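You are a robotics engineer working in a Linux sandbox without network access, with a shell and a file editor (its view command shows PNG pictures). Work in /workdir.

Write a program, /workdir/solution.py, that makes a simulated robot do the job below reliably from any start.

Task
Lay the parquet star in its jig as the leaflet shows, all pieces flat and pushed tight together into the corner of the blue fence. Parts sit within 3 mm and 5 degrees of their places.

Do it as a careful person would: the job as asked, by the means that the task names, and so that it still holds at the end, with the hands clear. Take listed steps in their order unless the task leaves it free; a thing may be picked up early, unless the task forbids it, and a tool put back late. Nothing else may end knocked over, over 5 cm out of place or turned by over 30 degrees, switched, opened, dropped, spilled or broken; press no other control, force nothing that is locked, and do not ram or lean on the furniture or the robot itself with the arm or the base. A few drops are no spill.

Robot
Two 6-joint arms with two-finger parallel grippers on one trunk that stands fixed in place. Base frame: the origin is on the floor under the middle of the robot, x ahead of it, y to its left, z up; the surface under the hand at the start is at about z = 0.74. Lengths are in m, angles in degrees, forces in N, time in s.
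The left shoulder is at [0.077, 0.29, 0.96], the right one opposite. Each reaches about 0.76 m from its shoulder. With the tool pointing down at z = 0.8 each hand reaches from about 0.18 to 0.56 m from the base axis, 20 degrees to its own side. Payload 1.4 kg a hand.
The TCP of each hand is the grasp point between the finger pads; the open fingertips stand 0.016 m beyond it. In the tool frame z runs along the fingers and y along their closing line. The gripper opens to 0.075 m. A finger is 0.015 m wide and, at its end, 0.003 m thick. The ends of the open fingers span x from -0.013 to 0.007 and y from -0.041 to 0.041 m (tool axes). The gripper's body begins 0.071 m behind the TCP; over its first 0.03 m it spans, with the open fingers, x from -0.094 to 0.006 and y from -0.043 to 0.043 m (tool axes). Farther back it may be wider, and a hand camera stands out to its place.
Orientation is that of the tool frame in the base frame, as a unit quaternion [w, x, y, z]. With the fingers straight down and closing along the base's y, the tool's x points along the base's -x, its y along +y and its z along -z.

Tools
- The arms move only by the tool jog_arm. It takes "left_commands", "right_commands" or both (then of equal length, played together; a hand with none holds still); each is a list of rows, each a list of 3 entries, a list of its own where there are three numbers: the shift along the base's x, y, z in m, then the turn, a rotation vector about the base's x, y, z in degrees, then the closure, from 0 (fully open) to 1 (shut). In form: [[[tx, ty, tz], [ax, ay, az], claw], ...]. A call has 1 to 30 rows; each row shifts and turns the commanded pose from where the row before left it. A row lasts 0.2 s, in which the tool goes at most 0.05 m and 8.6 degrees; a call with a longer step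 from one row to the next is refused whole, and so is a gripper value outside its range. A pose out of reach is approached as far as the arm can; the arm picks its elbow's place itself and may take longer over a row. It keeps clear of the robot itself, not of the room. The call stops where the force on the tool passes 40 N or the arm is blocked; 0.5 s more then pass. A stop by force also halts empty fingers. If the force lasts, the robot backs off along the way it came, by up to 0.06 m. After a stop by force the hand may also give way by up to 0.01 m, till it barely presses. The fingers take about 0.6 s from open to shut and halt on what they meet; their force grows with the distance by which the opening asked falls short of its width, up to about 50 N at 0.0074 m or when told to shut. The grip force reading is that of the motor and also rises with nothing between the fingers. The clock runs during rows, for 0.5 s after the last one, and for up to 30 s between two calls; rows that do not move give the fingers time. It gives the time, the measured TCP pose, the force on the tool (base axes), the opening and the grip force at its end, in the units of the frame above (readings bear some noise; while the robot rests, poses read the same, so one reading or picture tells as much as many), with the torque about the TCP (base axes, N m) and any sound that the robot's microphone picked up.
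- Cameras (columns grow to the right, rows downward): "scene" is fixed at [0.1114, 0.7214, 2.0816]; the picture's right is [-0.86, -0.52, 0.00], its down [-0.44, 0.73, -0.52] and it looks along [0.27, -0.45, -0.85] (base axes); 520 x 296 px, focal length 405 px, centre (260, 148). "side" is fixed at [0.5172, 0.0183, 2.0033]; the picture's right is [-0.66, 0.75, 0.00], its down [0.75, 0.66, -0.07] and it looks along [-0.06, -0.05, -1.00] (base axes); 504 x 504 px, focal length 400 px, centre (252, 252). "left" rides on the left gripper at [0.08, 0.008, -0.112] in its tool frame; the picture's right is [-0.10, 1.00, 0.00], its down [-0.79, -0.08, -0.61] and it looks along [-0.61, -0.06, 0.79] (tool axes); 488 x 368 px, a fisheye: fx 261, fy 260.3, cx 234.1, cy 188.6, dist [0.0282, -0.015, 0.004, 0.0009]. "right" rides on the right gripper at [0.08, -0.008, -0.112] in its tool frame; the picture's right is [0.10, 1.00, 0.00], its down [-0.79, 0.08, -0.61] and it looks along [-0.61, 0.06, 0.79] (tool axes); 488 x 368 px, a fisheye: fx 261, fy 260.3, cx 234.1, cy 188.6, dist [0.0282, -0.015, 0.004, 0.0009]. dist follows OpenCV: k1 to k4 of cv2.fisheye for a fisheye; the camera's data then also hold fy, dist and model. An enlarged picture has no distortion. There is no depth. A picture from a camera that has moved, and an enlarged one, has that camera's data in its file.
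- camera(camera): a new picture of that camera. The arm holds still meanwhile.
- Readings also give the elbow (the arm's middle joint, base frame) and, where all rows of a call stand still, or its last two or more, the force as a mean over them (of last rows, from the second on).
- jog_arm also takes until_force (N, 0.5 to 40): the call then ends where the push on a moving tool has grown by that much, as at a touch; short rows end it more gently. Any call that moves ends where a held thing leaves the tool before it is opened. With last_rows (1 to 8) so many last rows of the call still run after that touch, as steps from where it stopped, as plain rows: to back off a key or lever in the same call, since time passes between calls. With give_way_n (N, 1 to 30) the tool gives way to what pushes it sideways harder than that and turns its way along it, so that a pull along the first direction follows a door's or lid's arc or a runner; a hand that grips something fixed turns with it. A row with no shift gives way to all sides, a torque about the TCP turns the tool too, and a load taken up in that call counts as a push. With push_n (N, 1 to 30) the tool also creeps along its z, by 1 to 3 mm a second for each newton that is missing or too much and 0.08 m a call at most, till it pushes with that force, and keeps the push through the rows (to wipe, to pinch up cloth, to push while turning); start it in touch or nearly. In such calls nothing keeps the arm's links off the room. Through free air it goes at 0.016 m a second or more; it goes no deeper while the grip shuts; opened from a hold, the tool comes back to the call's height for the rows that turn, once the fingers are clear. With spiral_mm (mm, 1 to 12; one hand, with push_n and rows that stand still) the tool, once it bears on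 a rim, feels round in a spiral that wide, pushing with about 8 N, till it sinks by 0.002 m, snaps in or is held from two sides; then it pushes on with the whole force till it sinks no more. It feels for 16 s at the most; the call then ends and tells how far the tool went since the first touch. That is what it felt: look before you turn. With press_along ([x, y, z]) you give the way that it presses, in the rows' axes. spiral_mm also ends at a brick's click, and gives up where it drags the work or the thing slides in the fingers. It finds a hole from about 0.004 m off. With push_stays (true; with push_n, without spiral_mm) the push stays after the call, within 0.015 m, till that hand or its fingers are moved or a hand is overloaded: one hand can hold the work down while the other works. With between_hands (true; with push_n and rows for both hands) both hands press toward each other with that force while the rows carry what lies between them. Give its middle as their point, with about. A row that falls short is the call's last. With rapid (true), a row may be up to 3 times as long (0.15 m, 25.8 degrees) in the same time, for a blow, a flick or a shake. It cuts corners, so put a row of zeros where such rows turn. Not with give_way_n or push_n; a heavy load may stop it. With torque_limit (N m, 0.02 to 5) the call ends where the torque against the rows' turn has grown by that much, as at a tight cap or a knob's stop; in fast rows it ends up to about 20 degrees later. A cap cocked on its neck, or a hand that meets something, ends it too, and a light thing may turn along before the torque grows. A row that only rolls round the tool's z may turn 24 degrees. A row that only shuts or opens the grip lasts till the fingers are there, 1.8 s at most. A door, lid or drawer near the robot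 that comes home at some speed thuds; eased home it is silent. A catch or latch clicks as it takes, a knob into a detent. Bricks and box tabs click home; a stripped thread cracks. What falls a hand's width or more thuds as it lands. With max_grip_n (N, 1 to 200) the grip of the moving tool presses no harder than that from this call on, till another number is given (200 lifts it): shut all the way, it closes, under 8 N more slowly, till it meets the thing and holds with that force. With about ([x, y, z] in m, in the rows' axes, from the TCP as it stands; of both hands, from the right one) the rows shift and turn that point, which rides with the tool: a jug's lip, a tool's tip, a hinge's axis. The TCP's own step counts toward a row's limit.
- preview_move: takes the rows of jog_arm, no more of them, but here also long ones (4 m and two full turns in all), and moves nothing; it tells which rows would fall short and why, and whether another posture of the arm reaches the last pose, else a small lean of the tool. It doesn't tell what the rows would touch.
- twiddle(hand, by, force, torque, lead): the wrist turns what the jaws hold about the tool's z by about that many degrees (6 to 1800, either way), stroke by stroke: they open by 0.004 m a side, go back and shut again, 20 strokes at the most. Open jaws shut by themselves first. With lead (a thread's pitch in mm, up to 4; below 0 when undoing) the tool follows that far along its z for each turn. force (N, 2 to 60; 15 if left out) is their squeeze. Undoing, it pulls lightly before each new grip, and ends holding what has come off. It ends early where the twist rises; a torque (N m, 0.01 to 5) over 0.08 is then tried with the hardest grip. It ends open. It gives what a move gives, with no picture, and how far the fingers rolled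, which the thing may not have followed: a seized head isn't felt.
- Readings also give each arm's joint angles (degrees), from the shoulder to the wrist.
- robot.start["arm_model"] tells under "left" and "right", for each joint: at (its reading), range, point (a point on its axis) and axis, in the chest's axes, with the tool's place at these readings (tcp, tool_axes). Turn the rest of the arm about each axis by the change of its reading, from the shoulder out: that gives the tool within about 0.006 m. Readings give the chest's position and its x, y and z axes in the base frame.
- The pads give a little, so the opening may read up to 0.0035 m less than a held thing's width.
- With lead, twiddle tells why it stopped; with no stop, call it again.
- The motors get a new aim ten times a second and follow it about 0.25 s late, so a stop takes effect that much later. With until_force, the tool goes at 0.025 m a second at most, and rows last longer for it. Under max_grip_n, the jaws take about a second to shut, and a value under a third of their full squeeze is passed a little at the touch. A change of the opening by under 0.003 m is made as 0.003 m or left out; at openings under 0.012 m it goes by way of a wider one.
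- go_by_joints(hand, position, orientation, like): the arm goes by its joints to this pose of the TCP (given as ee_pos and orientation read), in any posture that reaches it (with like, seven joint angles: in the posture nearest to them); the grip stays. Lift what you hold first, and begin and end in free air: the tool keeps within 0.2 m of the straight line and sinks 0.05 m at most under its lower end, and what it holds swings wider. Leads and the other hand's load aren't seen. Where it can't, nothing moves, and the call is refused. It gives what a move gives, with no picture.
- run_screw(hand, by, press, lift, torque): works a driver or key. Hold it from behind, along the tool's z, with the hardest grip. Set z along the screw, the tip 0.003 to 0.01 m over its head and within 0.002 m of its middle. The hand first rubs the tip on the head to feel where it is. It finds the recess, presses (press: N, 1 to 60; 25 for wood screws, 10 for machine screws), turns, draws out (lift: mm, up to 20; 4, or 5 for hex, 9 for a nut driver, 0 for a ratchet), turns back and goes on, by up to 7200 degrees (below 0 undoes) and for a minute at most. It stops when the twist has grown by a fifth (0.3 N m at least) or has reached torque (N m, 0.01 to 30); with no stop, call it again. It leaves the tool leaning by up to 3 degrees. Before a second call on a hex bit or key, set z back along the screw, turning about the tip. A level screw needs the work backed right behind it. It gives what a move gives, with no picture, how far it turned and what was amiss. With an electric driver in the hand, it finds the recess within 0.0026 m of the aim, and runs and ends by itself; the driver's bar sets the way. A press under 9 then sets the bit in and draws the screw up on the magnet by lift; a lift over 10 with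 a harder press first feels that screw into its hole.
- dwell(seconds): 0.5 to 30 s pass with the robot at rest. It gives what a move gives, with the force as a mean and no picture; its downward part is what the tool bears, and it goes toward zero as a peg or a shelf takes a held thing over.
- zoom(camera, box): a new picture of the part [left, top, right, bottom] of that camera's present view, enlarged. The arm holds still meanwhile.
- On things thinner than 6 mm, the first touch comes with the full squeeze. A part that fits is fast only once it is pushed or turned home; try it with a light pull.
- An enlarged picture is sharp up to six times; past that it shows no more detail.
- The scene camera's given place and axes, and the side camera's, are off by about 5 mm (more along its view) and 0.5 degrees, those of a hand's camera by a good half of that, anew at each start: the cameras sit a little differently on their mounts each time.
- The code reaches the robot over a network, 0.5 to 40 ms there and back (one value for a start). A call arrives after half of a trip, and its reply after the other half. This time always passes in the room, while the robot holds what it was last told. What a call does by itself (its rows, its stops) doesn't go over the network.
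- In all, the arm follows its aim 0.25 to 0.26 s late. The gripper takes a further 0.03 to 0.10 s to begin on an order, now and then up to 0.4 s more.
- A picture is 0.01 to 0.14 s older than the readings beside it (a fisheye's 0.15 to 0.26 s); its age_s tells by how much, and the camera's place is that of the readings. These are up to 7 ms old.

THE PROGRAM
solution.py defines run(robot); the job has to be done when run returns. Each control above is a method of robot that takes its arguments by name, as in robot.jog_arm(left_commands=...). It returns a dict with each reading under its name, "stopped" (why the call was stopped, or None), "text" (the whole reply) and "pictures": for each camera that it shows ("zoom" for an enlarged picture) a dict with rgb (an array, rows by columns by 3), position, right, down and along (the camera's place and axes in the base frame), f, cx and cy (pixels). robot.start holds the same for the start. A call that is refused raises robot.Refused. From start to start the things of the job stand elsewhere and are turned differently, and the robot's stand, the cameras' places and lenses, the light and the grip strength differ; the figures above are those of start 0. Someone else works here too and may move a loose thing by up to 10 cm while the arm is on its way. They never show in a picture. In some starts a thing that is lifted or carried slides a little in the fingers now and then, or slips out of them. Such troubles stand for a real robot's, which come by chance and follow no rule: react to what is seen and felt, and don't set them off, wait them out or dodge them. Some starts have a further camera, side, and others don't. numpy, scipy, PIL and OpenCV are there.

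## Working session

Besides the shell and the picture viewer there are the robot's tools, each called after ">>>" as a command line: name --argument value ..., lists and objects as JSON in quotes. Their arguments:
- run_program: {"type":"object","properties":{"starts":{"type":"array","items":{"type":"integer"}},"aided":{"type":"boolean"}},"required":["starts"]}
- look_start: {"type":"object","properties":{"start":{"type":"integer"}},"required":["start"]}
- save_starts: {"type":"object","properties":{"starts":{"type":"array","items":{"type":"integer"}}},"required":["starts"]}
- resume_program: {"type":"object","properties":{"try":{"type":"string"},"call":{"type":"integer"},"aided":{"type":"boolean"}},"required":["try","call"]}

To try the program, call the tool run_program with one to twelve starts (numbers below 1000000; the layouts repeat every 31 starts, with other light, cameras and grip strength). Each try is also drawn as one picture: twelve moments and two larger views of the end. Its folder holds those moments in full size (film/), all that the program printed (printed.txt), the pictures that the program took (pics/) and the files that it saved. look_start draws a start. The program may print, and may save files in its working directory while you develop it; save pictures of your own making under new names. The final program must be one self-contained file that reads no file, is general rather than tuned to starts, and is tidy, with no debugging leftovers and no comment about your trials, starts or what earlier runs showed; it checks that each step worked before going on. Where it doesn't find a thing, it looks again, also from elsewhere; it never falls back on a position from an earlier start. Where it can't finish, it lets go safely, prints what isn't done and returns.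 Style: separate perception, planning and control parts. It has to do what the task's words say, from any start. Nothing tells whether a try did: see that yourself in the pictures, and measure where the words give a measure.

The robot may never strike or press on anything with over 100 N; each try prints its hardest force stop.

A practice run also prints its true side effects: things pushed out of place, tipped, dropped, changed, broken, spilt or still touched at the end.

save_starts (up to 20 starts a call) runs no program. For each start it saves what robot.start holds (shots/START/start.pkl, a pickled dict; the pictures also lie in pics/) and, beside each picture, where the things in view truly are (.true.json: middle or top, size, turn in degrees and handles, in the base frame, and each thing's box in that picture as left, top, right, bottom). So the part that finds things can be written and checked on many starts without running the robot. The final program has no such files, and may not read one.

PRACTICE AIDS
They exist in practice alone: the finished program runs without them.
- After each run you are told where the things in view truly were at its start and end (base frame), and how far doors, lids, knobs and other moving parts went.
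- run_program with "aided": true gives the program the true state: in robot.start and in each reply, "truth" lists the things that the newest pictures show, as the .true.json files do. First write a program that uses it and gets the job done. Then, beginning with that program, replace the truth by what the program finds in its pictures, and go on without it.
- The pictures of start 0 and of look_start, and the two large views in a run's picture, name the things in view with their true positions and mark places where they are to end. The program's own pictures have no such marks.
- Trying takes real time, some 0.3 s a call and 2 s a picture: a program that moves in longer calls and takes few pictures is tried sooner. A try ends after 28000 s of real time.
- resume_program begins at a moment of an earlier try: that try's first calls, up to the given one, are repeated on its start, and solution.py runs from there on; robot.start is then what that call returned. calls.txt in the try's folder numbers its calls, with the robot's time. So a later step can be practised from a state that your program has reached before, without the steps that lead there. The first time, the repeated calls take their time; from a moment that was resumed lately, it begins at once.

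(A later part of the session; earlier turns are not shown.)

```bash
cd /workdir; cat src/c_vision.py; cat dev/u8.py; cat dev/u2.py
```

```text
from b_robot import *

# ======================================================================================
# Perception: pictures, finding shapes in them, fitting their edges
# ======================================================================================

FAINT_EDGE = 0.08
PLAN_PIXEL = 2 * MM
SHADE = 0.35
MOST_REMAP_ROWS = 32000


def hidden(points, eye, planes):
    """Which points lie behind one of the convex solids given by planes (solid, plane, 4)."""
    if not len(planes):
        return np.zeros(len(points), bool)
    at_point = planes[..., :3] @ points.T + planes[..., 3:] + 0.3 * MM
    change = (planes[..., :3] @ eye + planes[..., 3] + 0.3 * MM)[..., None] - at_point
    crossing = -at_point / np.where(change == 0, 1e-12, change)
    enters = np.where(change < 0, crossing, 0).max(1)
    leaves = np.where(change < 0, 1, crossing).min(1)
    return (np.maximum(enters, 0) < np.minimum(leaves, 1)).any(0)


def likeness(colours, colour, shade=0.0):
    """How much colours look like a wood or paint, from 0 to 1. Light and sheen change brightness
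    and saturation more than hue."""
    saturation = length(colour[1:])
    red, yellow = direction(bearing(colour[1:]))
    spreads = np.array([[0.4], [0.11 + 0.2 * saturation], [0.13 + 0.05 * saturation]])
    measure = np.float32([(1, 0, 0), (0, red, yellow), (0, -yellow, red)] / spreads)
    off = colours - colour
    off[..., 0] -= np.clip(off[..., 0], -shade, 0)
    return 1 / (1 + ((off @ measure.T) ** 2).sum(-1) ** 2 / 4)


class View:
    """A picture with its lens. `camera` is where it was taken from, as far as that is known."""

    def __init__(self, picture):
        left, _, right = np.linalg.svd(np.stack([picture["right"], picture["down"], picture["along"]], 1))
        self.reported = self.camera = frame(picture["position"], left @ right)
        self.focal = np.array([picture["f"], picture.get("fy", picture["f"])])
        self.centre = np.array([picture["cx"], picture["cy"]]) - 0.5
        self.fisheye = picture["dist"] if picture.get("model") == "fisheye" else None
        self.size = np.array(picture["rgb"].shape[1::-1])
        red, green, blue = cv2.split(np.log(picture["rgb"].astype(np.float32) + 12))
        colours = np.dstack([(red + green + blue) / 3, 2.5 * (red - green), red + green - 2 * blue])
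        self.colours = cv2.GaussianBlur(colours, (0, 0), 0.7)
        self.blockers = np.zeros((0, 6, 4))

    def pixels(self, local):
        """Pixel positions of points given in the camera's frame."""
        if self.fisheye is None:
            return local[..., :2] / np.maximum(local[..., 2:], 1e-4) * self.focal + self.centre
        off_axis = length(local[..., :2]) + 1e-12
        angle = np.arctan2(off_axis, local[..., 2])
        radius = angle * np.polyval([*self.fisheye[::-1], 1], np.minimum(angle, 1.5) ** 2)
        return local[..., :2] * (radius / off_axis)[..., None] * self.focal + self.centre

    def local(self, points):
        return apply(inverse(self.camera), points)

    def sample(self, pixels):
        grid = pixels.astype(np.float32).reshape(len(pixels), -1, 2)
        values = [cv2.remap(self.colours, part, None, cv2.INTER_LINEAR, borderMode=cv2.BORDER_REPLICATE)
                  for part in np.array_split(grid, 1 + len(grid) // MOST_REMAP_ROWS)]
        return np.concatenate(values).reshape(pixels.shape[:-1] + (3,))

    def shows(self, local, solids=()):
        """Which points of the camera's frame are in the picture and not behind a solid."""
        pixels = self.pixels(local)
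        seen = ((pixels > 4) & (pixels < self.size - 5)).all(-1) & (local[:, 2] > 0.45 * length(local))
        seen[seen] = ~hidden(local[seen], np.zeros(3), np.concatenate([self.blockers, *solids]))
        return seen

    def nearest_edges(self, pixels, across, reach):
        """For each pixel the offset of the likeliest edge along `across`, and that edge's strength."""
        offsets = np.arange(-reach - 1.5, reach + 1.6, 0.5)
        sideways = across[:, None, None, ::-1] * (1, -1) * np.array([-1.5, 0, 1.5])[:, None]
        profile = self.sample(pixels[:, None, None] + offsets[:, None, None] * across[:, None, None] + sideways).mean(2)
        step, offsets = length(profile[:, 4:] - profile[:, :-4]), offsets[3:-3]
        before, here, after = step[:, :-2], step[:, 1:-1], step[:, 2:]
        merit = ((here >= before) & (here > after)) * np.sqrt(here) * np.exp(-(offsets / reach) ** 2)
        best = np.arange(len(step)), merit.argmax(1)
        shift = (before - after)[best] / np.minimum((before - 2 * here + after)[best], -1e-6) / 4
        return offsets[best[1]] + np.clip(shift, -0.5, 0.5), here[best] * (merit[best] > 0)


class PlanView:
    """A rectangle of a view as seen from above at one height, in which flat tops are searched."""

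    def __init__(self, view, low, high, height):
        self.origin, self.height, self.eye = np.asarray(low, float), height, view.camera[:3, 3]
        axes = [np.arange(a, b, PLAN_PIXEL) for a, b in zip(low, high)]
        self.grid = np.stack(np.meshgrid(*axes, indexing="ij"), -1)
        local = view.local(raised(self.grid, height))
        coarse = local[1::3, 1::3]
        seen = view.shows(coarse.reshape(-1, 3)).reshape(coarse.shape[:2])
        self.seen = cv2.resize(seen.astype(np.float32), local.shape[1::-1]) > 0.8
        self.colours = cv2.GaussianBlur(view.sample(view.pixels(local)), (0, 0), 0.6)
        down, right = np.gradient(self.colours, axis=(0, 1))
        xx, xy, yy = (down * down).sum(2), (down * right).sum(2), (right * right).sum(2)
        grain = np.dstack([xx - yy, 2 * xy]) * (self.seen / (xx + yy + FAINT_EDGE**2))[..., None]
        self.grain = cv2.GaussianBlur(grain, (0, 0), 0.8).reshape(-1, 2)

    def best_poses(self, shape, allowed, yaws, handicap=None):
        """Poses apart from each other, with the origin on an allowed pixel, at which a shape's top
        fits; the best comes first. handicap(poses) is taken off their scores."""
        width = self.seen.shape[1]
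        colour = np.where(self.seen, likeness(self.colours, shape.colour), 0.45).ravel()
        places = np.flatnonzero(allowed)[:, None]
        scores = []
        for yaw in yaws:
            rim, core = (np.rint(rotated(points, yaw) / PLAN_PIXEL).astype(int) @ (width, 1)
                         for points in (shape.rim, shape.core))
            wanted = direction(2 * (shape.rim_bearings + yaw)) * shape.rim_weights[:, None] / shape.rim_weights.sum()
            wanted = wanted.astype(np.float32).ravel()
            edges = self.grain.take(places + rim, 0, mode="clip").reshape(len(places), -1) @ wanted
            scores.append(edges + 0.6 * colour.take(places + core, mode="clip").mean(1))
        scores = np.array(scores)
        poses = np.c_[self.grid.reshape(-1, 2)[places[:, 0]], np.asarray(yaws)[scores.argmax(0)]]
        scores = scores.max(0) - (handicap(poses) if handicap else 0)
        while scores.max() > 0.55:
            pose = poses[scores.argmax()]
            yield pose
            same = outside(poses[:, :2], placed(shape.outline, pose)) < 0
            same &= abs(wrap(poses[:, 2] - pose[2], np.pi)) < 20 * DEG
            scores[same | (length(poses[:, :2] - pose[:2]) < 8 * MM)] = 0

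    def shadow(self, points):
        """Where points at any height show in the plan."""
        eye, height = self.eye[:2], self.eye[2]
        return eye + (points[..., :2] - eye) * (height - self.height) / (height - points[..., 2:])

    def index(self, points):
        """The numbers of the pixels at these points of the plan."""
        pixels = np.clip((points - self.origin) / PLAN_PIXEL + 0.5, 0, np.array(self.seen.shape) - 1).astype(int)
        return pixels[..., 0] * self.seen.shape[1] + pixels[..., 1]

    def silhouette(self, outline, low, high):
        """Which pixels a prism covers."""
        corners = (self.shadow(np.vstack([raised(outline, low), raised(outline, high)])) - self.origin) / PLAN_PIXEL
        hull = cv2.convexHull(np.int32(corners[:, ::-1] + 0.5))
        return cv2.fillConvexPoly(np.zeros(self.seen.shape, np.uint8), hull, 1) > 0

    def likely_places(self, shape, free, most=1500):
        """The free pixels whose surroundings look most like the middle of such a piece."""
        colour = likeness(self.colours, shape.colour) * (self.seen & free)
        inner = cv2.GaussianBlur(colour, (0, 0), 3)
        merit = (inner > 0.45) * (inner - 0.6 * cv2.blur(colour, (27, 27)))
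        merit[::2, ::2] = merit[1::2, 1::2] = 0
        return merit > max(0.1, np.partition(merit.ravel(), -most)[-most])


@dataclass
class Edges:
    """Points on the edges of several bodies, each in the frame of the body that owns it."""
    points: np.ndarray
    tangents: np.ndarray
    weights: np.ndarray
    owners: np.ndarray

    @classmethod
    def visible(cls, view, shapes, frames, solids=()):
        """The edges that a view shows of shapes at these frames of the camera."""
        solids = [*solids, *(shape.planes @ inverse(at) for shape, at in zip(shapes, frames))]
        parts = [(s.edge_points, s.edge_tangents, s.edge_weights, np.full(len(s.edge_points), i))
                 for i, s in enumerate(shapes)]
        edges = cls(*map(np.concatenate, zip(*parts)))
        return edges.select(view.shows(edges.moved(frames)[0], solids))

    def select(self, which):
        return Edges(self.points[which], self.tangents[which], self.weights[which], self.owners[which])

    def moved(self, frames):
        frames = np.asarray(frames)[self.owners]
        rotation = frames[:, :3, :3]
        return (np.einsum("nij,nj->ni", rotation, self.points) + frames[:, :3, 3],
                np.einsum("nij,nj->ni", rotation, self.tangents))

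    def drawn(self, view, frames):
        """The points in the camera's frame, their pixels, and the edges' normals in the picture."""
        local, tangents = self.moved(frames)
        pixels = view.pixels(local)
        run = view.pixels(local + 1e-4 * tangents) - pixels
        return local, pixels, run[:, ::-1] * (1, -1) / (length(run)[:, None] + 1e-12)

    def support(self, view, frames):
        """For each point, how clearly the picture has an edge right there, from 0 to 1."""
        local, pixels, across = self.drawn(view, frames)
        offset, strength = view.nearest_edges(pixels, across, 2)
        slack = 0.9 + 0.4 * MM * view.focal[0] / length(local)
        return strength**2 / (strength**2 + FAINT_EDGE**2) / (1 + (offset / slack) ** 4)

    def rate(self, view, frames):
        """The mean support of one body's edges at each of many frames."""
        count = len(self.points)
        copies = self.select(np.tile(np.arange(count), len(frames)))
        copies.owners = np.repeat(np.arange(len(frames)), count)
        return copies.support(view, frames).reshape(len(frames), count) @ self.weights / self.weights.sum()


def fit_edges(view, edges, model, mean, covariance, reaches, start=None, guide=None):
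    """Updates a Gaussian estimate of parameters so that modelled edges meet those of the picture.

    model(parameters) gives the bodies' frames in the camera's frame, also for a stack of
    parameter vectors. Each round looks for edges within its reach in pixels. With `guide`, the
    edges are drawn to these frames instead.
    """
    state = (mean if start is None else start).copy()
    prior = np.linalg.inv(covariance)
    for reach in reaches:
        frames = model(state)
        local, pixels, across = edges.drawn(view, frames)
        if guide is None:
            offset, strength = view.nearest_edges(pixels, across, reach)
        else:
            offset, strength = ((edges.drawn(view, guide)[1] - pixels) * across).sum(1), 1.0
        slope = np.stack([((view.pixels(local + 1e-6 * e) - pixels) * across).sum(1) for e in np.eye(3)], 1) / 1e-6
        moves = (model(state + 1e-6 * np.eye(len(state))) - frames) @ inverse(frames) / 1e-6
        twists = moves[:, :, [0, 1, 2, 2, 0, 1], [3, 3, 3, 1, 2, 0]].transpose(1, 2, 0)
        jacobian = np.einsum("ni,nik->nk", np.c_[slope, np.cross(local, slope)], twists[edges.owners])
        noise = np.hypot(0.4, 0.2 * MM * view.focal[0] / length(local)) * max(1, reach / 4)
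        trust = edges.weights * strength**2 / (strength**2 + FAINT_EDGE**2) / noise**2
        step = np.zeros(len(state))
        for width in (6, 3, 2, 1.5, 1.5):
            weights = trust / (1 + ((offset - jacobian @ step) / (width * noise)) ** 2) ** 2
            information = prior + jacobian.T @ (jacobian * weights[:, None])
            step = np.linalg.solve(information, jacobian.T @ (weights * offset) + prior @ (mean - state))
        state += step
    return state, np.linalg.inv(information)


def refine_pose(view, shape, pose, level, solids):
    """Fits a lying shape to the picture's edges near pose."""
    def model(state):
        return (inverse(view.camera) @ lying(state, level))[..., None, :, :]

    edges = Edges.visible(view, [shape], model(pose), solids)
    if len(edges.points) < 12:
        return pose
    return fit_edges(view, edges, model, pose, np.diag([5 * MM, 5 * MM, 6 * DEG]) ** 2, (4, 3))[0]


def slide_strip(view, pose, level, solids, reach):
    """Shifts a strip along its length to where its ends show best; gives how well they do."""
    edges = Edges.visible(view, [STRIP], [inverse(view.camera) @ lying(pose, level)], solids)
    ends = edges.select(abs(edges.tangents[:, 1]) > 0.5)
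    if len(ends.points) < 4:
        return pose, 0.0
    poses = compose(pose, np.outer(np.arange(-reach, reach, 1.5 * MM), (1, 0, 0)))
    rates = ends.rate(view, inverse(view.camera) @ lying(poses, level))
    return poses[rates.argmax()], rates.max()


def fit_piece(view, shape, pose, level, solids):
    """Like refine_pose, but a strip may also lie farther along or the other way round."""
    pose = refine_pose(view, shape, pose, level, solids)
    if shape is not STRIP:
        return pose
    fits = [slide_strip(view, pose + flip * HALF_TURN, level, solids, 45 * MM) for flip in (0, 1)]
    pose, _ = max(fits, key=lambda fit: fit[1])
    return refine_pose(view, shape, pose, level, solids)


def appraise(view, shape, local, solids):
    """The share of a shape's top that is in view, and how well the picture bears it out there."""
    core = apply(local, raised(shape.core, shape.height))
    seen = view.shows(core, solids)
    edges = Edges.visible(view, [shape], [local], solids)
    if seen.sum() < 3 or len(edges.points) < 10:
        return 0.0, 0.0
    support = edges.support(view, [local])
    outline = np.average(support, weights=edges.weights)
    return seen.mean(), outline * np.sqrt(likeness(view.sample(view.pixels(core[seen])), shape.colour).mean())
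from rp import *
import glob,re
def held(view,shape,grasp,pen):
    def model(state): return (inverse(view.mount) @ nudge(state) @ grasp)[..., None, :, :]
    def merit(states):
        frames = model(states)[:, 0]
        eye_heights = inverse(frames)[:, 2, 3] - shape.height
        swings = abs(states[:, 4]) * (shape is STRIP)
        return edges.rate(view, frames) * np.clip(0.4 + eye_heights / (30 * MM), 0, 1) - swings / (35 * DEG)
    edges = Edges.visible(view, [shape], model(np.zeros(6)))
    if len(edges.points)<10: return [(grasp,0)]*len(pen)
    spread = np.array([5 * MM, 0.7 * MM, 5 * MM, 1 * DEG, 6 * DEG, 1 * DEG])
    steps=np.arange(-2,2.1,.4)
    tries = np.array([[(x, 0, z, 0, swing, 0) for z in steps for swing in (-1, 0, 1)] for x in steps])
    starts=[spread*row[np.argmax(merit(spread*row)-.03*length(row))] for row in tries]
    states=np.array([fit_edges(view, edges, model, np.zeros(6), np.diag(spread**2), (5, 4, 3), s)[0] for s in starts])
    m=merit(states); out=[]
    for p in pen:
        k=np.argmax(m-p*length(states/spread)); out.append((nudge(states[k])@grasp,m[k]))
    return out
R=[]
for run in sorted(glob.glob('/workdir/runs/%s*'%sys.argv[1])):
    run=run.split('/')[-1]; L=open('/workdir/runs/%s/log.txt'%run).read()
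    for m in re.finditer(r'CARRY \w+ (\w)\d+ .*? -> \((.*?)\) final.*\n.*lower True.*\n.*shut.*\n.*picked True.*\n.*pic (\d+) .*held.*\n.*lower True.*\n(?:.*pic.*\n){1,2}.*carried True off \[(.*)\]',L):
        W,hand,v,reading,opening,ld=snap(run,int(m[3])); g=ld.grasp.copy(); W.observe(hand,v,reading,opening,ld)
        v.blockers=gripper_planes(opening)@v.mount; off=np.array(m[4].split(),float); T=W.tool(hand,reading)
        row=[m[1]=='r',length(off)]
        for gg,sc in held(v,ld.piece.shape,g,(.03,.06)):
            gg=gg if sc>FAIR_SCORE else g
            d=rotated((T@gg-T@ld.grasp)[:2,3]*1e3,-W.jig.pose[2]); row.append(length(off-d))
        R.append(row)
        if abs(row[2]-row[1])>3: print(run,m[1],m[3],np.array(row[1:]))
R=np.array(R)
for k in (0,1): print(k,(R[:,0]==k).sum(),np.percentile(R[R[:,0]==k,1:],[50,90,97,100],axis=0).T)
from rp import *
import glob
def propped(shape,end,h):
    # the strip's frame when the tip at this end lies so high and the other end on the ground
    o=shape.outline; tip,far,farin=(o[1],o[0],o[3]) if end>0 else (o[0],o[1],o[2])
    a,b,c=np.linalg.solve(np.c_[[tip,far,farin],np.ones(3)],[h,0,0])
    return frame((0,0,c),turn(1,-a)@turn(0,b))
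def fit(W,view,p,tilt,starts):
    solids=W.solids(view,but=p); best=(0,None)
    def model(s): return (inverse(view.camera)@lying(s,p.level)@tilt)[...,None,:,:]
    for pose in starts:
        e=Edges.visible(view,[p.shape],model(pose),solids)
        if len(e.points)<12: continue
        s=fit_edges(view,e,model,pose,np.diag([5*MM,5*MM,3*DEG])**2,(5,4,3))[0]
        sc=appraise(view,p.shape,model(s)[0],solids)[1]
        if sc>best[0]: best=(sc,s)
    return best
def test(W,v,p):
    starts=[compose(p.pose,(d,0,0)) for d in (-6*MM,0,6*MM)]
    out=[fit(W,v,p,np.eye(4),starts)]
    for end in (1,-1): out.append(fit(W,v,p,propped(STRIP,end,.01),starts))
    return out
if __name__=='__main__':
  for run in sys.argv[1:]:
    ns=sorted(int(f[-7:-4]) for f in glob.glob('/workdir/runs/%s/snap/*.pkl'%run))
    for n in ns[-22:]:
        W,hand,v,reading,opening,ld=snap(run,n)
        if ld: continue
        W.observe(hand,v,reading,opening,ld)
        for p in W.pieces:
            if p.shape is STRIP and p.present and p.level==BOARD and p.seen_at==W.pictures and W.appraise(v,p)[0]>.85:
                o=test(W,v,p); r=relative(W.jig.pose,p.pose)
                print(run,n,nm(p),ps(r),'%.2f'%p.score,' '.join('%.2f'%s for s,_ in o),'d %.2f'%(max(o[1][0],o[2][0])-o[0][0]),'fence %.1f'%(placed(p.shape.outline,r).max()*1e3),flush=True)
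```

```bash
cd /workdir; cat src/a_geometry.py; cat dev/tracing.py dev/real.py dev/ed.py dev/rp.py dev/sol_dev.py
```

```text
"""Lays the parquet star in its jig.

The hand cameras find the jig and the twenty pieces and calibrate the arms on the way. Each piece
is then carried to just short of its place, in the leaflet's order, and pushed home with the
fingertips. Every step is looked at afterwards and repeated if it did not work.

Parts: geometry, the robot's shape, perception, planning, control, and the job itself.
"""
import itertools
import os
from collections import Counter
from dataclasses import dataclass

os.environ.setdefault("OPENBLAS_NUM_THREADS", "1")

import cv2
import numpy as np
from scipy import sparse

cv2.setNumThreads(1)

# ======================================================================================
# Geometry: frames, polygons, the pieces and the pattern
# ======================================================================================

MM = 1e-3
DEG = np.pi / 180

TABLE = 0.74
BOARD = TABLE + 12 * MM
THICKNESS = 19 * MM
SIDE = 55 * MM
SLANT = SIDE / np.sqrt(2)
BORDER = 28 * MM
FIELD = 2 * SIDE + 2 * SLANT
PANEL = FIELD + 2 * BORDER
PLAY = 0.2 * MM
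BOARD_REACH = 265 * MM
FENCE_WIDTH = 19 * MM
FENCE_HEIGHT = 10 * MM
BOARD_COLOUR = np.array([-0.38, 0.34, 0.7])


def turn(axis, angle):
    """Rotation matrices about a coordinate axis, for one angle or an array of them."""
    angle = np.asarray(angle, float)
    i, j = (axis + 1) % 3, (axis + 2) % 3
    out = np.zeros(angle.shape + (3, 3))
    out[..., axis, axis] = 1
    out[..., i, i] = out[..., j, j] = np.cos(angle)
    out[..., j, i] = np.sin(angle)
    out[..., i, j] = -out[..., j, i]
    return out


def frame(position=(0, 0, 0), rotation=np.eye(3)):
    position, rotation = np.asarray(position, float), np.asarray(rotation, float)
    out = np.zeros(np.broadcast_shapes(position.shape[:-1], rotation.shape[:-2]) + (4, 4))
    out[..., :3, :3], out[..., :3, 3], out[..., 3, 3] = rotation, position, 1
    return out


def inverse(frames):
    back = frames[..., :3, :3].swapaxes(-1, -2)
    return frame(-(back @ frames[..., :3, 3:])[..., 0], back)


def apply(frames, points):
    return points @ frames[..., :3, :3].swapaxes(-1, -2) + frames[..., None, :3, 3]


def nudge(twist):
    """The frames that are shifted by the first three numbers and turned a little by the others."""
    return frame(twist[..., :3], turn(0, twist[..., 3]) @ turn(1, twist[..., 4]) @ turn(2, twist[..., 5]))


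def rotation_vector(rotation):
    spin = (rotation - rotation.T)[[2, 0, 1], [1, 2, 0]] / 2
    sine = np.linalg.norm(spin)
    return spin * np.arctan2(sine, (np.trace(rotation) - 1) / 2) / max(sine, 1e-12)


def lying(pose, level):
    """The frame of something that lies at pose (x, y, yaw) on a surface at this level."""
    pose = np.asarray(pose, float)
    out = frame(rotation=turn(2, pose[..., 2]))
    out[..., :2, 3], out[..., 2, 3] = pose[..., :2], level
    return out


def flat_pose(frames):
    yaw = np.arctan2(frames[..., 1, 0], frames[..., 0, 0])
    return np.concatenate([frames[..., :2, 3], yaw[..., None]], -1)


def wrap(angle, period=2 * np.pi):
    return (angle + period / 2) % period - period / 2


def direction(angle):
    return np.stack([np.cos(angle), np.sin(angle)], -1)


def bearing(vector):
    return np.arctan2(vector[..., 1], vector[..., 0])


def length(vector):
    return np.sqrt((vector * vector).sum(-1))


def cross(a, b):
    return a[..., 0] * b[..., 1] - a[..., 1] * b[..., 0]


def rotated(points, angle):
    cos, sin = np.cos(angle), np.sin(angle)
    x, y = points[..., 0], points[..., 1]
    return np.stack([cos * x - sin * y, sin * x + cos * y], -1)


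def placed(points, pose):
    """Plane points of a thing's own frame, seen from the frame in which it lies at pose."""
    pose = np.asarray(pose, float)
    return rotated(points, pose[..., None, 2]) + pose[..., None, :2]


def compose(outer, inner):
    inner = np.asarray(inner, float)
    return np.concatenate([rotated(inner[..., :2], outer[2]) + outer[:2], inner[..., 2:] + outer[2]], -1)


def relative(outer, pose):
    pose = np.asarray(pose, float)
    return np.concatenate([rotated(pose[..., :2] - outer[:2], -outer[2]), pose[..., 2:] - outer[2]], -1)


def box(x0, x1, y0, y1):
    return np.array([(x0, y0), (x1, y0), (x1, y1), (x0, y1)], float)


def normals(polygon):
    """Outward normals of an anticlockwise polygon; side i runs from corner i to the next."""
    sides = np.roll(polygon, -1, -2) - polygon
    return sides[..., ::-1] * (1, -1) / length(sides)[..., None]


def outside(points, polygon):
    """How far points lie outside a convex polygon's farthest side line; negative inside."""
    across = normals(polygon)
    return (points @ across.T - (across * polygon).sum(1)).max(-1)


def gap(a, b):
    """The widest gap between convex polygons along one of their normals; negative on overlap."""
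    def one_way(p, q):
        across = normals(p)
        return ((q @ across.swapaxes(-1, -2)).min(-2) - (across * p).sum(-1)).max(-1)
    return np.maximum(one_way(a, b), one_way(b, a))


def least_gap(polygons, others, far=40 * MM):
    """For each quadrilateral its gap to the nearest of the others, up to `far`."""
    flat = polygons.reshape(-1, 4, 2)
    middles = flat.mean(1)
    sizes = length(flat - middles[:, None]).max(1)
    gaps = np.full(len(flat), far)
    for other in others:
        close = outside(middles, other) < gaps + sizes
        gaps[close] = np.minimum(gaps[close], gap(flat[close], other))
    return gaps.reshape(polygons.shape[:-2])


def inset(polygon, by):
    after = normals(polygon)
    before = np.roll(after, 1, 0)
    return polygon - by * (after + before) / (1 + (after * before).sum(1))[:, None]


def along(path, step):
    """Evenly spread points on a polyline, with their tangents and the lengths of their legs."""
    points, tangents, legs = [], [], []
    for start, end in zip(path, path[1:]):
        leg = length(end - start)
        count = max(int(leg > MM), round(leg / step))
        points += list(start + np.outer((np.arange(count) + 0.5) / count, end - start))
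        tangents += [(end - start) / leg] * count
        legs += [leg] * count
    return np.array(points), np.array(tangents), np.array(legs)


def closed(polygon):
    return np.vstack([polygon, polygon[:1]])


def raised(points, z):
    return np.concatenate([points, np.broadcast_to(z, points.shape[:-1])[..., None]], -1)


def prism_planes(polygon, low, high):
    """The six planes (normal, -offset) that bound a prism over a quadrilateral."""
    across = normals(polygon)
    walls = np.c_[across, np.zeros(4), -(across * polygon).sum(1)]
    return np.vstack([walls, (0, 0, 1, -high), (0, 0, -1, low)])


class Shape:
    """A rigid thing made of prisms. The last ones, all equally high, show its colour on top.

    A colour is (brightness, red against green, yellow against blue) in logarithms, with the
    table as zero.
    """

    def __init__(self, name, prisms, colour, period, step=4 * MM):
        self.name, self.colour, self.period = name, np.array(colour, np.float32), period
        self.outline, _, self.height = prisms[-1]
        self.corners = np.vstack([raised(self.outline, z) for z in prisms[-1][1:]])
        self.planes = np.array([prism_planes(*prism) for prism in prisms])
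        self.radius = max(length(polygon).max() for polygon, _, _ in prisms)
        self.area = cross(self.outline, np.roll(self.outline, -1, 0)).sum() / 2
        edges = [along(raised(closed(polygon), z), step) for polygon, *heights in prisms for z in heights]
        self.edge_points, self.edge_tangents, legs = map(np.concatenate, zip(*edges))
        self.edge_weights = (2 + legs / (60 * MM)) * step / legs
        tops = [polygon for polygon, _, high in prisms if high == self.height]
        rims = [along(closed(polygon), 2 * step) for polygon in tops]
        self.rim, tangents, legs = map(np.concatenate, zip(*rims))
        self.rim_bearings, self.rim_weights = bearing(tangents) + np.pi / 2, 1 + 80 * MM / legs
        core = np.vstack([along(closed(inset(polygon, 4 * MM)), 3 * step)[0] for polygon in tops])
        self.core = core[np.min([outside(core, polygon) for polygon in tops], 0) < -3.9 * MM]


def piece_shape(name, corners, colour, period, step=4 * MM):
    return Shape(name, [(inset(np.array(corners), PLAY), 0, THICKNESS)], colour, period, step)


LONG, SHORT = SIDE * direction(np.pi / 8)
RHOMB = [(LONG, 0), (0, SHORT), (-LONG, 0), (0, -SHORT)]
MAPLE = piece_shape("maple diamond", RHOMB, (0.0, 0.25, 0.52), np.pi)
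WALNUT = piece_shape("walnut diamond", RHOMB, (-1.03, 0.59, 0.54), np.pi)
SQUARE = piece_shape("oak square", box(-SIDE / 2, SIDE / 2, -SIDE / 2, SIDE / 2), (-0.36, 0.6, 1.12), np.pi / 2)
APEX = 2 * SLANT / 3 - PLAY
TRIANGLE = piece_shape("cherry triangle", [(-SLANT, -SLANT / 3), (SLANT, -SLANT / 3), (PLAY, APEX), (-PLAY, APEX)],
                       (-0.76, 1.5, 1.09), 2 * np.pi)
STRIP = piece_shape("ash strip", [(-PANEL / 2, -BORDER / 2), (PANEL / 2, -BORDER / 2), (FIELD / 2, BORDER / 2),
                                  (-FIELD / 2, BORDER / 2)], (-0.52, 0.13, 0.13), 2 * np.pi, 6 * MM)
PIECE_SHAPES = (MAPLE, WALNUT, SQUARE, TRIANGLE, STRIP)
PIECES_PER_SHAPE = 4
HALF_TURN = np.array([0, 0, np.pi])

# The jig's frame has its origin in the fence's inner corner; the board lies toward -x and -y.
BOARD_OUTLINE = box(-BOARD_REACH, FENCE_WIDTH, -BOARD_REACH, FENCE_WIDTH)
FENCES = (box(0, FENCE_WIDTH, -BOARD_REACH, FENCE_WIDTH), box(-BOARD_REACH, 0, 0, FENCE_WIDTH))
JIG = Shape("jig", [(BOARD_OUTLINE, 0, BOARD - TABLE)]
            + [(fence, BOARD - TABLE, BOARD - TABLE + FENCE_HEIGHT) for fence in FENCES],
            (-0.75, -0.8, -0.97), 2 * np.pi, 8 * MM)

# The leaflet leans away from the robot; its frame is at the middle of its lower edge.
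LEAFLET_WIDTH, LEAFLET_HEIGHT, LEAFLET_SLOPE = 0.42, 0.297, 60 * DEG


class Slot:
    """A piece's place in the pattern, given by its bearing from the star's middle."""

    def __init__(self, shape, degrees, leeway=0.0):
        angle = degrees * DEG
        distance, yaw = {STRIP: ((FIELD + BORDER) / 2, angle + np.pi / 2),
                         TRIANGLE: (FIELD / 2 - SLANT / 3, angle + np.pi / 2),
                         SQUARE: ((FIELD - SIDE) / np.sqrt(2), 0)}.get(shape, (LONG, angle))
        self.shape, self.leeway = shape, leeway
        self.pose = np.r_[(distance * direction(angle) - PANEL / 2) * (1 - PLAY / BORDER), yaw]


# The leaflet's order. The left triangle is left a little out until the two diamonds after it are
# in, since the second of them slides in between it and the first.
SLOTS = [Slot(STRIP, 0), Slot(STRIP, 90),
         Slot(SQUARE, 45), Slot(TRIANGLE, 0), Slot(TRIANGLE, 90, leeway=12 * MM),
         Slot(MAPLE, 22.5), Slot(WALNUT, 67.5),
         Slot(MAPLE, 112.5), Slot(WALNUT, -22.5),
         Slot(SQUARE, -45), Slot(SQUARE, 135),
         Slot(WALNUT, 157.5), Slot(MAPLE, -67.5),
         Slot(MAPLE, -157.5), Slot(WALNUT, -112.5),
         Slot(SQUARE, -135), Slot(TRIANGLE, -90), Slot(TRIANGLE, 180),
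         Slot(STRIP, -90), Slot(STRIP, 180)]
# development tracing: wraps the program's methods, writes log.txt
import sys,time,pickle,copyreg,traceback,functools,os
import h_job as H
from h_job import *
import h_job,g_control,f_plan
np.set_printoptions(suppress=True,linewidth=200,precision=1)
SH={s.name:s for s in PIECE_SHAPES+(JIG,)}
def _shape(n): return SH[n]
copyreg.pickle(Shape,lambda s:(_shape,(s.name,)))
def _slot(i): return SLOTS[i]
copyreg.pickle(Slot,lambda s:(_slot,(SLOTS.index(s),)))
NAMES='A B S1 T1 T2 D1 D2 D4 D3 S2 S3 D6 D5 D8 D7 S4 T3 T4 C D'.split()
LOG=[None]; T0=[time.time()]; COUNT={}
def log(*a):
    print('%4d'%(time.time()-T0[0]),*a,file=LOG[0],flush=True)
def nm(p): return {'m':'m','w':'w','o':'s','c':'t','a':'r','j':'J'}[p.shape.name[0]]+(str(p.world.pieces.index(p)) if p.shape is not JIG else '')
def ps(p): return '(%.0f,%.0f,%.0f)'%(p[0]*1e3,p[1]*1e3,wrap(p[2])/DEG)
def pp(P): return '(%.0f,%.0f,%.0f h%.0f t%.0f r%.0f)'%(*(P[:3]*1e3),wrap(P[3])/DEG,P[4]/DEG,P[5]/DEG)
def errs(job,all=False):
    out=[]
    for s,p in job.laid.items():
        e=relative(job.world.jig.pose,p.pose)-job.target(s)
        if all or job.error(s)>1.0*MM: out.append('%s(%.1f,%.1f,%.1f)'%(NAMES[SLOTS.index(s)],e[0]*1e3,e[1]*1e3,wrap(e[2],s.shape.period)/DEG))
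    return ' '.join(out)
def wrapm(cls,name,before=None,after=None):
    f=getattr(cls,name)
    @functools.wraps(f)
    def g(self,*a,**k):
        c=before(self,*a,**k) if before else None; r=f(self,*a,**k)
        if after: after(self,r,c,*a,**k)
        return r
    setattr(cls,name,g)
def count(k): COUNT[k]=COUNT.get(k,0)+1
wrapm(Job,'complete',lambda j,s:log('=====',NAMES[len(s)-1]))
wrapm(Job,'carry',lambda j,p:(count('carry'),log('CARRY',p.hand,nm(p.piece),ps(p.piece.pose),pp(p.posture),'open %.0f'%(p.opening*1e3),'->',ps(p.goal),'final' if p.final else 'STAGE','cost %.1f'%p.cost)),
      lambda j,r,c,p:log('   carried',r,'off',((relative(j.world.jig.pose,p.piece.pose)-p.goal)[:2]*1e3),'%.1f'%(wrap(relative(j.world.jig.pose,p.piece.pose)[2]-p.goal[2],p.piece.shape.period)/DEG)))
wrapm(Job,'push',lambda j,p:(count('push'),log('DRAG' if p.drag else 'PUSH',p.hand,nm(p.piece),ps(p.piece.pose),pp(p.posture),'open %.0f'%(p.opening*1e3),'by',(p.stroke*1e3).round(),'gain %.1f'%p.gain,'expect',ps(p.outcome[p.piece]))),
      lambda j,r,c,p:log('   pushed',ps(p.piece.pose),'miss',(p.piece.pose-p.outcome[p.piece])[:2]*1e3,'%.1f'%(wrap((p.piece.pose-p.outcome[p.piece])[2],p.piece.shape.period)/DEG),'|',errs(j)))
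wrapm(Job,'lay_anew',lambda j,s:(count('anew'),log('ANEW',NAMES[SLOTS.index(s)],errs(j))))
wrapm(Job,'review',None,lambda j,r,c:log('REVIEW',errs(j)))
wrapm(Job,'fetch',lambda j,p:(count('fetch'),log('fetch',[nm(q) for q in p])))
wrapm(Job,'search_table',lambda j,p:None if j.all_found() else (count('search'),log('SEARCH, have',sum(p.present for p in j.world.pieces))))
wrapm(Job,'seek',lambda j,p,*s:(count('seek'),log('SEEK',nm(p),ps(p.pose),*s)),lambda j,r,c,p,*s:log('   sought',p.present,ps(p.pose)))
def fd(at): return 'None' if at is None else '(%.0f,%.0f,z%.0f n%.2f)'%(*at[:2,3]*1e3,(at[2,3]-TABLE)*1e3,at[2,2])
wrapm(Job,'see_to',lambda j,p,s:log('SEE_TO',nm(p)),lambda j,r,c,p,at:log('   seen to',r))
wrapm(Job,'lies_flat',None,lambda j,r,c,p,v:r or log('NOTFLAT',nm(p)))
wrapm(StraySearch,'best',None,lambda S,r,c:LOG[0] and log('      stray',nm(S.piece),len(S.plans),fd(r.frame@frame(MIDDLE)),'%.2f'%r.rate,'flat' if r.flat else ''))
wrapm(Arm,'rake',lambda a,p:(count('rake'),log('RAKE',p.hand,pp(p.posture),'by',(p.stroke*1e3).round(),'cost %.1f'%p.cost)))
wrapm(Arm,'rescue',lambda a,p,q,s:(count('rescue'),log('RESCUE',p.hand,nm(q),pp(p.posture),'open %.0f'%(p.opening*1e3),'->',pp(p.goal),'ROLL'*p.rolls,'cost %.1f'%p.cost)),lambda a,r,c,*x:log('   rescued',fd(r@frame(MIDDLE))))
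wrapm(Arm,'set_opening',None,lambda a,r,c,o:o==0 and log('    shut %.1f'%(a.opening*1e3)))
def _old(self,k):
    if k=='searches': return 0
    if k=='on_edge': return None
    if k=='seen_to': self.seen_to=[]; return self.seen_to
    raise AttributeError(k)
Thing.__getattr__=_old
def main(robot,Job_=Job,upto=None,logfile='log.txt'):
    LOG[0]=open(logfile,'w'); T0[0]=time.time(); COUNT.clear(); job=Job_(robot); c0=time.process_time(); res='DONE'
    if upto: del SLOTS[upto:]
    try: job.do()
    except Unfinished as e: res='UNFINISHED '+str(e)
    except Exception: res='CRASH '+traceback.format_exc()[-700:]
    log(res,COUNT,'cpu %.0f'%(time.process_time()-c0)); log(errs(job,True))
    try: job.park(job.arm)
    except Exception: pass
    return job,res+' %s cpu %.0f max err %.1f'%(COUNT,time.process_time()-c0,max([job.error(s) for s in job.laid]+[0])*1e3)
# tracing for runs on the simulated robot
from tracing import *
from t12 import draw
import copy
N=[0]; SNAP=True
def before_obs(W,hand,view,reading,opening,load=None):
    N[0]+=1
    if SNAP:
        pic=dict(PIC[0]); pic['rgb']=cv2.imencode('.png',pic['rgb'])[1]
        pickle.dump((W,hand,pic,reading,opening,load),open('snap/%03d.pkl'%N[0],'wb'))
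    return fingertips(W.tool(hand,reading)),{p:(p.pose,p.present) for p in W.pieces},load and load.grasp
def after_obs(W,r,c,hand,view,reading,opening,load=None):
    d=(fingertips(view.camera@inverse(view.mount))-c[0])*1e3; ev=[]
    for p in W.pieces:
        if p not in c[1]: ev.append('+'+nm(p)+ps(p.pose))
        elif c[1][p][1] and not p.present: ev.append('LOST %s %.2f'%(nm(p),p.score))
        elif p.present and not c[1][p][1]: ev.append('FOUND '+nm(p)+ps(p.pose))
        elif p.present and misfit(p.shape,p.pose,c[1][p][0])>4*MM: ev.append('%s moved %.0f'%(nm(p),misfit(p.shape,p.pose,c[1][p][0])*1e3))
    if load: ev.append('held %.2f %s %.1f'%(load.score,((load.grasp-c[2])[:3,3]*1e3),rotation_vector(load.grasp[:3,:3]@c[2][:3,:3].T)[1]/DEG))
    seen=[p for p in W.things if p.seen_at==W.pictures]
    log('      pic',N[0],hand[0],'tip',d,'seen',len(seen),'%.2f'%np.mean([p.score for p in seen] or [0]),'J%.2f'%W.jig.score if W.jig in seen else '',' '.join(ev))
    im=PIC[0]['rgb'].copy()
    for p in W.things: draw(view,im,p.shape,p.pose,p.level,(0,255,0) if p.seen_at==W.pictures else (255,0,255))
    if load:
        P=view.pixels(apply(inverse(view.mount)@load.grasp,raised(along(closed(load.piece.shape.outline),.004)[0],THICKNESS))); cv2.polylines(im,[np.int32(P*16)],True,(0,255,255),1,cv2.LINE_AA,4)
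    cv2.imwrite('%d.jpg'%N[0],im[...,::-1],[cv2.IMWRITE_JPEG_QUALITY,92])
PIC=[None]
wrapm(View,'__init__',lambda v,pic:PIC.__setitem__(0,pic))
wrapm(World,'observe',before_obs,after_obs)
wrapm(Arm,'take',None,lambda a,r,c,reply:(setattr(a,'reply',reply),reply.get('stopped') and log('   STOPPED',reply['stopped'])))
wrapm(Arm,'lower',None,lambda a,r,c,g:log('    lower',r,a.lag*1e3,'F',np.array(a.reply[a.hand+'_contact_force'])))
wrapm(Arm,'straight',None,lambda a,r,c,g,stride=0,rest=1:stride==6*MM and log('    stroke lag',a.lag*1e3,'F',np.array(a.reply[a.hand+'_contact_force'])))
wrapm(Arm,'pick',None,lambda a,r,c,p:log('    picked',r,'%.1f'%(a.opening*1e3)))
def go(robot,upto=None,Job_=Job):
    os.makedirs('snap',exist_ok=True); job,res=main(robot,Job_,upto=upto); print(res); pickle.dump(job.world,open('world.pkl','wb'))
    for cam in ('side','scene'):
        try:
            v=View(robot.start['pictures'][cam]); c=v.pixels(v.local(raised(placed(np.array([[-.122,-.122]]),job.world.jig.pose),BOARD)))[0]
            r=robot.zoom(camera=cam,box=[int(x) for x in np.r_[c-60,c+60]]); cv2.imwrite('end.png',r['pictures']['zoom']['rgb'][...,::-1]); break
        except Exception: pass
def resumed(robot,run,n):
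    """job continuing from the moment of picture n of an earlier run"""
    W=pickle.load(open('/workdir/runs/%s/snap/%03d.pkl'%(run,n),'rb')); hand=W[1]; W=W[0]
    class R(Job):
        def __init__(s,robot):
            s.world=W; s.arms={h:Arm(robot,W,h) for h in HANDS}; s.arm=s.arms[hand]; s.rng=np.random.default_rng(0); s.setbacks=Counter(); s.handled=None; s.laid={}
            for a in s.arms.values(): a.aim_known=False
            for sl in SLOTS:
                for p in W.pieces:
                    if p.present and p.shape is sl.shape and misfit(p.shape,relative(W.jig.pose,p.pose),sl.pose)<.013: s.laid[sl]=p
        def survey(s): pass
    return R
A,B,C,D,E,F,G,H=['/workdir/src/'+n for n in 'a_geometry.py b_robot.py c_vision.py d_world.py e_slide.py f_plan.py g_control.py h_job.py'.split()]
def sub(path, old, new, count=1):
    s=open(path).read(); assert s.count(old)>=1, (path, old[:80]); open(path,'w').write(s.replace(old,new,count))
def between(path, start, end, new):
    s=open(path).read(); i=s.index(start); j=s.index(end,i) if end else len(s); open(path,'w').write(s[:i]+new+s[j:])
# replay helpers for snapshots
import sys; sys.path[:0]=['/workdir/src','/workdir/dev']
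from tracing import *
from t12 import draw
from view import mosaic
def snap(run,n):
    W,hand,pic,reading,opening,load=pickle.load(open('/workdir/runs/%s/snap/%03d.pkl'%(run,n),'rb')); pic['rgb']=cv2.imdecode(pic['rgb'],1)
    v=View(pic); v.rgb=pic['rgb']; return W,hand,v,reading,opening,load
def annotate(W,v,k=1):
    im=cv2.resize(v.rgb,None,fx=k,fy=k,interpolation=cv2.INTER_CUBIC)
    for p in W.things: draw(v,im,p.shape,p.pose,p.level,(0,255,0) if p.seen_at==W.pictures else (255,0,255),k)
    return im
import sys; sys.path[:0]=['/workdir/dev','/workdir/src']
import real
def run(robot): real.go(robot)
```

```bash
cd /workdir; cat src/e_slide.py; grep -n "^def \|^class " src/f_plan.py; sed -n '/^def viewpoint/,/^def /p' src/f_plan.py; sed -n '/^def plan_seating/,/^def /p' src/f_plan.py
```

```text
from d_world import *

# ======================================================================================
# Planning: how pieces slide when the fingertips push them
# ======================================================================================

SLIDE_STEP = 2 * MM
WOOD_FRICTION, FINGER_FRICTION = 0.5, 0.35
FRICTION_RADIUS = 0.78
FINGER_MOBILITY = 0.3
LONGEST_STRETCH = 5 * MM


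def contacts(first, second):
    """For pairs of quadrilaterals: their gap, the normal toward the second, and the two points
    at which they meet first, with the gaps there."""
    rows = np.arange(len(first))
    both = np.stack([first, second], 1)
    across = normals(both)
    apart = ((across @ both[:, ::-1].swapaxes(-1, -2)).min(-1) - (across * both).sum(-1)).reshape(-1, 8)
    side, face = np.divmod(apart.argmax(1), 4)
    normal, start = across[rows, side, face], both[rows, side, face]
    facing = (across[rows, 1 - side] * normal[:, None]).sum(-1).argmin(1)
    ends = both[rows[:, None], 1 - side[:, None], (facing[:, None] + (0, 1)) % 4]
    span = length(both[rows, side, (face + 1) % 4] - start)[:, None]
    run = cross(normal[:, None], ends - start[:, None])
    kept = np.clip(run, 0, span)
    share = (kept - run[:, :1]) / np.minimum(run[:, 1:] - run[:, :1], -1e-9)
    points = ends[:, :1] + np.clip(share, 0, 1)[..., None] * (ends[:, 1:] - ends[:, :1])
    gaps = ((points - start[:, None]) * normal[:, None]).sum(-1) + (abs(share - 0.5) > 0.502)
    return apart.max(1), normal * (1 - 2 * side)[:, None], points, gaps


def contact_forces(jacobian, mobility, slack, friction, forces, rounds=40):
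    """Normal and frictional forces that keep the contacts from closing further."""
    response = (jacobian.multiply(mobility) @ jacobian.T).tocsr()
    rate = 1 / (abs(response) @ np.ones(len(slack)) + 1e-9)
    ahead, count = forces, len(friction)
    for _ in range(rounds):
        new = ahead - rate * (response @ ahead + slack)
        new[:count] = np.maximum(new[:count], 0)
        new[count:] = np.clip(new[count:], -friction * new[:count], friction * new[:count])
        ahead, forces = new + 0.8 * (new - forces), new
    return forces


def slide(shapes, poses, walls, prints, ways, steps, grippiness=1.0, parting=0.0):
    """Simulates pushes side by side and gives the poses as (push, step, piece, pose).

    Each push moves a pair of finger prints, held by a spring, along its way. Overlaps at the start
    are kept unless they are less than `parting`.
    """
    pushes, count = len(ways), len(shapes)
    outlines = np.array([shape.outline for shape in shapes] + list(walls))
    local = np.concatenate([np.broadcast_to(outlines, (pushes,) + outlines.shape), prints], 1)
    bodies = count + 2
    owner = np.r_[np.arange(count), [count] * len(walls), count + 1, count + 1].astype(int)
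    state = np.tile(np.vstack([poses, np.zeros((2, 3))]), (pushes, 1, 1))
    mobility = [SQUARE.area / shape.area * np.array([1, 1, (FRICTION_RADIUS * shape.radius) ** -2]) for shape in shapes]
    mobility = np.tile(np.r_[np.ravel(mobility), 0, 0, 0, FINGER_MOBILITY, FINGER_MOBILITY, 0], pushes)
    radii = np.array([shape.radius for shape in shapes] + [0, 0])
    first, second = np.array([(i, j) for i, j in itertools.combinations(range(len(owner)), 2)
                              if owner[i] != owner[j]]).T
    by_finger = owner[second] == count + 1
    friction = np.where(by_finger, FINGER_FRICTION, WOOD_FRICTION) * np.broadcast_to(grippiness, pushes)[:, None]
    resting = placed(local[0], state[0, owner])
    at_rest = np.where(by_finger, 0, gap(resting[first], resting[second]))
    apart, overlap = np.tile(at_rest, (pushes, 1)), at_rest * (at_rest < -parting)
    awake = np.tile((np.arange(bodies) == count + 1) | (parting > 0), (pushes, 1))
    forces = np.zeros((2, pushes, len(first), 2))
    history = [state[:, :count]]
    for step in range(1, steps + 1):
        push, pair = np.nonzero((apart < 2 * SLIDE_STEP) & (awake[:, owner[first]] | awake[:, owner[second]]))
        corners = [placed(local[push, part[pair]], state[push, owner[part[pair]]]) for part in (first, second)]
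        apart[push, pair], normal, points, gaps = contacts(*corners)
        row, end = np.nonzero(gaps < 2 * SLIDE_STEP)
        push, pair = push[row], pair[row]
        meeting = owner[np.c_[first[pair], second[pair]]]
        levers = points[row, end, None] - state[push[:, None], meeting, :2]
        axes = np.stack([normal[row], normal[row, ::-1] * (-1, 1)])[:, :, None] * np.array([[-1], [1]])
        entries = np.concatenate([axes, cross(levers, axes)[..., None]], -1)
        columns = np.broadcast_to(3 * (bodies * push[:, None] + meeting)[..., None] + np.arange(3), entries.shape)
        jacobian = sparse.csr_matrix((entries.ravel(), columns.ravel(), np.arange(0, entries.size + 1, 6)),
                                     shape=(2 * len(row), state.size))
        move = np.zeros_like(state)
        stretch = step * SLIDE_STEP * ways - state[:, -1, :2]
        move[:, -1, :2] = stretch * np.minimum(1, LONGEST_STRETCH / length(stretch))[:, None]
        slack = jacobian @ move.ravel() + np.r_[gaps[row, end] - overlap[pair], np.zeros(len(row))]
        found = contact_forces(jacobian, mobility, slack, friction[push, pair], forces[:, push, pair, end].ravel())
        forces[:] = 0
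        forces[:, push, pair, end] = found.reshape(2, -1)
        move += (mobility * (jacobian.T @ found)).reshape(state.shape)
        state = state + move
        swept = length(move[..., :2]) + abs(move[..., 2]) * radii
        awake |= swept > 0.02 * MM
        apart -= swept[:, owner[first]] + swept[:, owner[second]]
        history.append(state[:, :count])
    return np.stack(history, 1)


def part_overlaps(world):
    """Shifts the estimates of pieces on the board that reach a little into each other or the fence."""
    pieces = [piece for piece in world.pieces if piece.present and piece.level == BOARD]
    if pieces:
        fences, no_fingers = [placed(fence, world.jig.pose) for fence in FENCES], np.array([[box(8, 9, 8, 9)] * 2])
        poses = slide([piece.shape for piece in pieces], [piece.pose for piece in pieces], fences,
                      no_fingers, np.array([(1.0, 0)]), 3, grippiness=0, parting=6 * MM)[0, -1]
        for piece, pose in zip(pieces, poses):
            world.loosen(piece, pose - piece.pose)
            world.state[piece.index] = pose
12:class Room:
73:def shifted(postures, by):
78:def cruising(postures, load=None, margin=0.0):
85:def line(start, goal, stride):
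92:def route(world, hand, start, goal, load=None):
118:def viewpoint(world, hand, corners, near, shunned=(), distance=0.19):
155:def grip_table(headings, shifts=(0,), middle=(0, 0)):
167:class Carry:
178:def grip_postures(shape, poses, level):
186:def grip_costs(room, shape, poses, level, margin, clearance=0.5 * MM):
200:def alike(shape, poses):
205:def put_down_choices(room, shape, target):
220:def resting_places(room, shape, rng, count=160):
232:def plan_carry(world, piece, target, rng, hands, clearance):
274:def holding(load, pose, level):
293:class Push:
307:class PushSearch:
458:def finger_on_top(piece, heading, tilt, roll, opening):
478:def misfit(shape, poses, target):
484:def plan_seating(world, targets, rng, hands=tuple(HANDS)):
499:def grip_reach():
512:def grip_lack(shape, poses, others, margin):
527:def plan_fetch(world, piece, margin, rng, hands=tuple(HANDS)):
565:class Rake:
574:class Rescue:
587:def reach_of(polygon, way):
593:def rake_ways(world, piece, stray):
614:def rakes(room, piece, stray, hand):
642:def pinches(shape):
650:def stray_grips(shape, at, depths):
665:def release_postures(shape, stray, start, roll, places, level):
674:def retreated(postures):
678:def rescues(room, piece, stray, hand, rng):
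704:def plan_remedy(world, piece, stray, rng, hands=tuple(HANDS)):
def viewpoint(world, hand, corners, near, shunned=(), distance=0.19):
    """A posture, not far from `near` and unlike those shunned, that sees these points steeply from above."""
    room = Room(world)
    points = np.vstack([corners.mean(0), corners])
    azimuth = bearing(points[0, :2] - shoulder(hand)[:2])
    headings = np.r_[azimuth + np.arange(-60, 61, 20) * DEG, near[3]]
    heading, tilt, beyond, height = np.array(list(itertools.product(
        headings, np.arange(-10, 41, 10) * DEG, np.arange(-0.16, 0.09, 0.02), (0.05, 0.08, 0.12, 0.17)))).T
    postures = posture(points[0] + raised(beyond[:, None] * direction(heading), height), heading, tilt)
    cameras = tool_frame(postures) @ world.mounts[hand]
    sight, local = points[0] - cameras[:, :3, 3], apply(inverse(cameras), points)
    slant = np.arccos(-sight[:, 2] / length(sight))
    aside, above = np.moveaxis(np.arcsin(local[..., :2] / length(local)[..., None]) * (1, -1) / DEG, -1, 0)
    cut_off = np.maximum(np.maximum(abs(above - 22) - 14, abs(aside) - 44), 0)
    cost = ((slant / (25 * DEG)) ** 2 + ((length(sight) - distance) / 0.08) ** 2 + ((above[:, 0] - 20) / 7) ** 2
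            + np.minimum(cut_off / 5, 1.5).sum(1)
            + length(postures[:, :3] - near[:3]) / 0.15 + abs(wrap(heading - near[3])) / (60 * DEG))
    for other in shunned:
        cost += 4 * np.exp(-(length((cameras - tool_frame(other) @ world.mounts[hand])[:, :3, 3]) / 0.07) ** 2)
    cost += 1e3 * np.maximum(8 * DEG - room.joint_room(hand, postures), 0)
    best = np.argsort(cost)[:200]
    return postures[best[np.argmin(cost[best] + 1e4 * np.maximum(15 * MM - room.body_gap(postures[best]), 0))]]


# ======================================================================================
# Planning: gripping a piece and putting it down
# ======================================================================================

TILTS = np.array([-15, 0, 12, 24, 35, 45]) * DEG
TILT_COSTS = np.array([0.35, 0.05, 0, 0.1, 0.4, 1.4])
GRIP_WIDTH = {MAPLE: SLANT, WALNUT: SLANT, SQUARE: SIDE, TRIANGLE: SLANT, STRIP: BORDER}
RELEASE = 2.5 * MM
PUT_DOWN_OFFSETS = np.array([0, 3, 6, 9, 12, 15, 19, 24, 30, 38, 48, 60, 75, 95, 120]) * MM
SECOND_CARRY = 4.0
BOARD_MARGIN = 16 * MM


def grip_table(headings, shifts=(0,), middle=(0, 0)):
def plan_seating(world, targets, rng, hands=tuple(HANDS)):
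    """The push that brings pieces nearest to their targets, given as (pose, tolerance) in the room."""
    on_board = [piece for piece in world.pieces if piece.present and piece.level == BOARD]
    pieces = list(targets) + [piece for piece in on_board if piece not in targets]

    def cost(poses):
        return sum(np.hypot(misfit(piece.shape, poses[:, :, i], target), tolerance) / MM
                   for i, (piece, (target, tolerance)) in enumerate(targets.items()))

    errors = np.array([misfit(piece.shape, piece.pose, target) for piece, (target, _) in targets.items()])
    ways = np.array([bearing(target[:2] - piece.pose[:2] + MM) for piece, (target, _) in targets.items()])
    search = PushSearch(world, pieces, cost, min(errors.max() * 1.2 + 22 * MM, 80 * MM), rng)
    return search.best(search.draw(errors**2, ways, 30 * DEG, hands))


def grip_reach():
```

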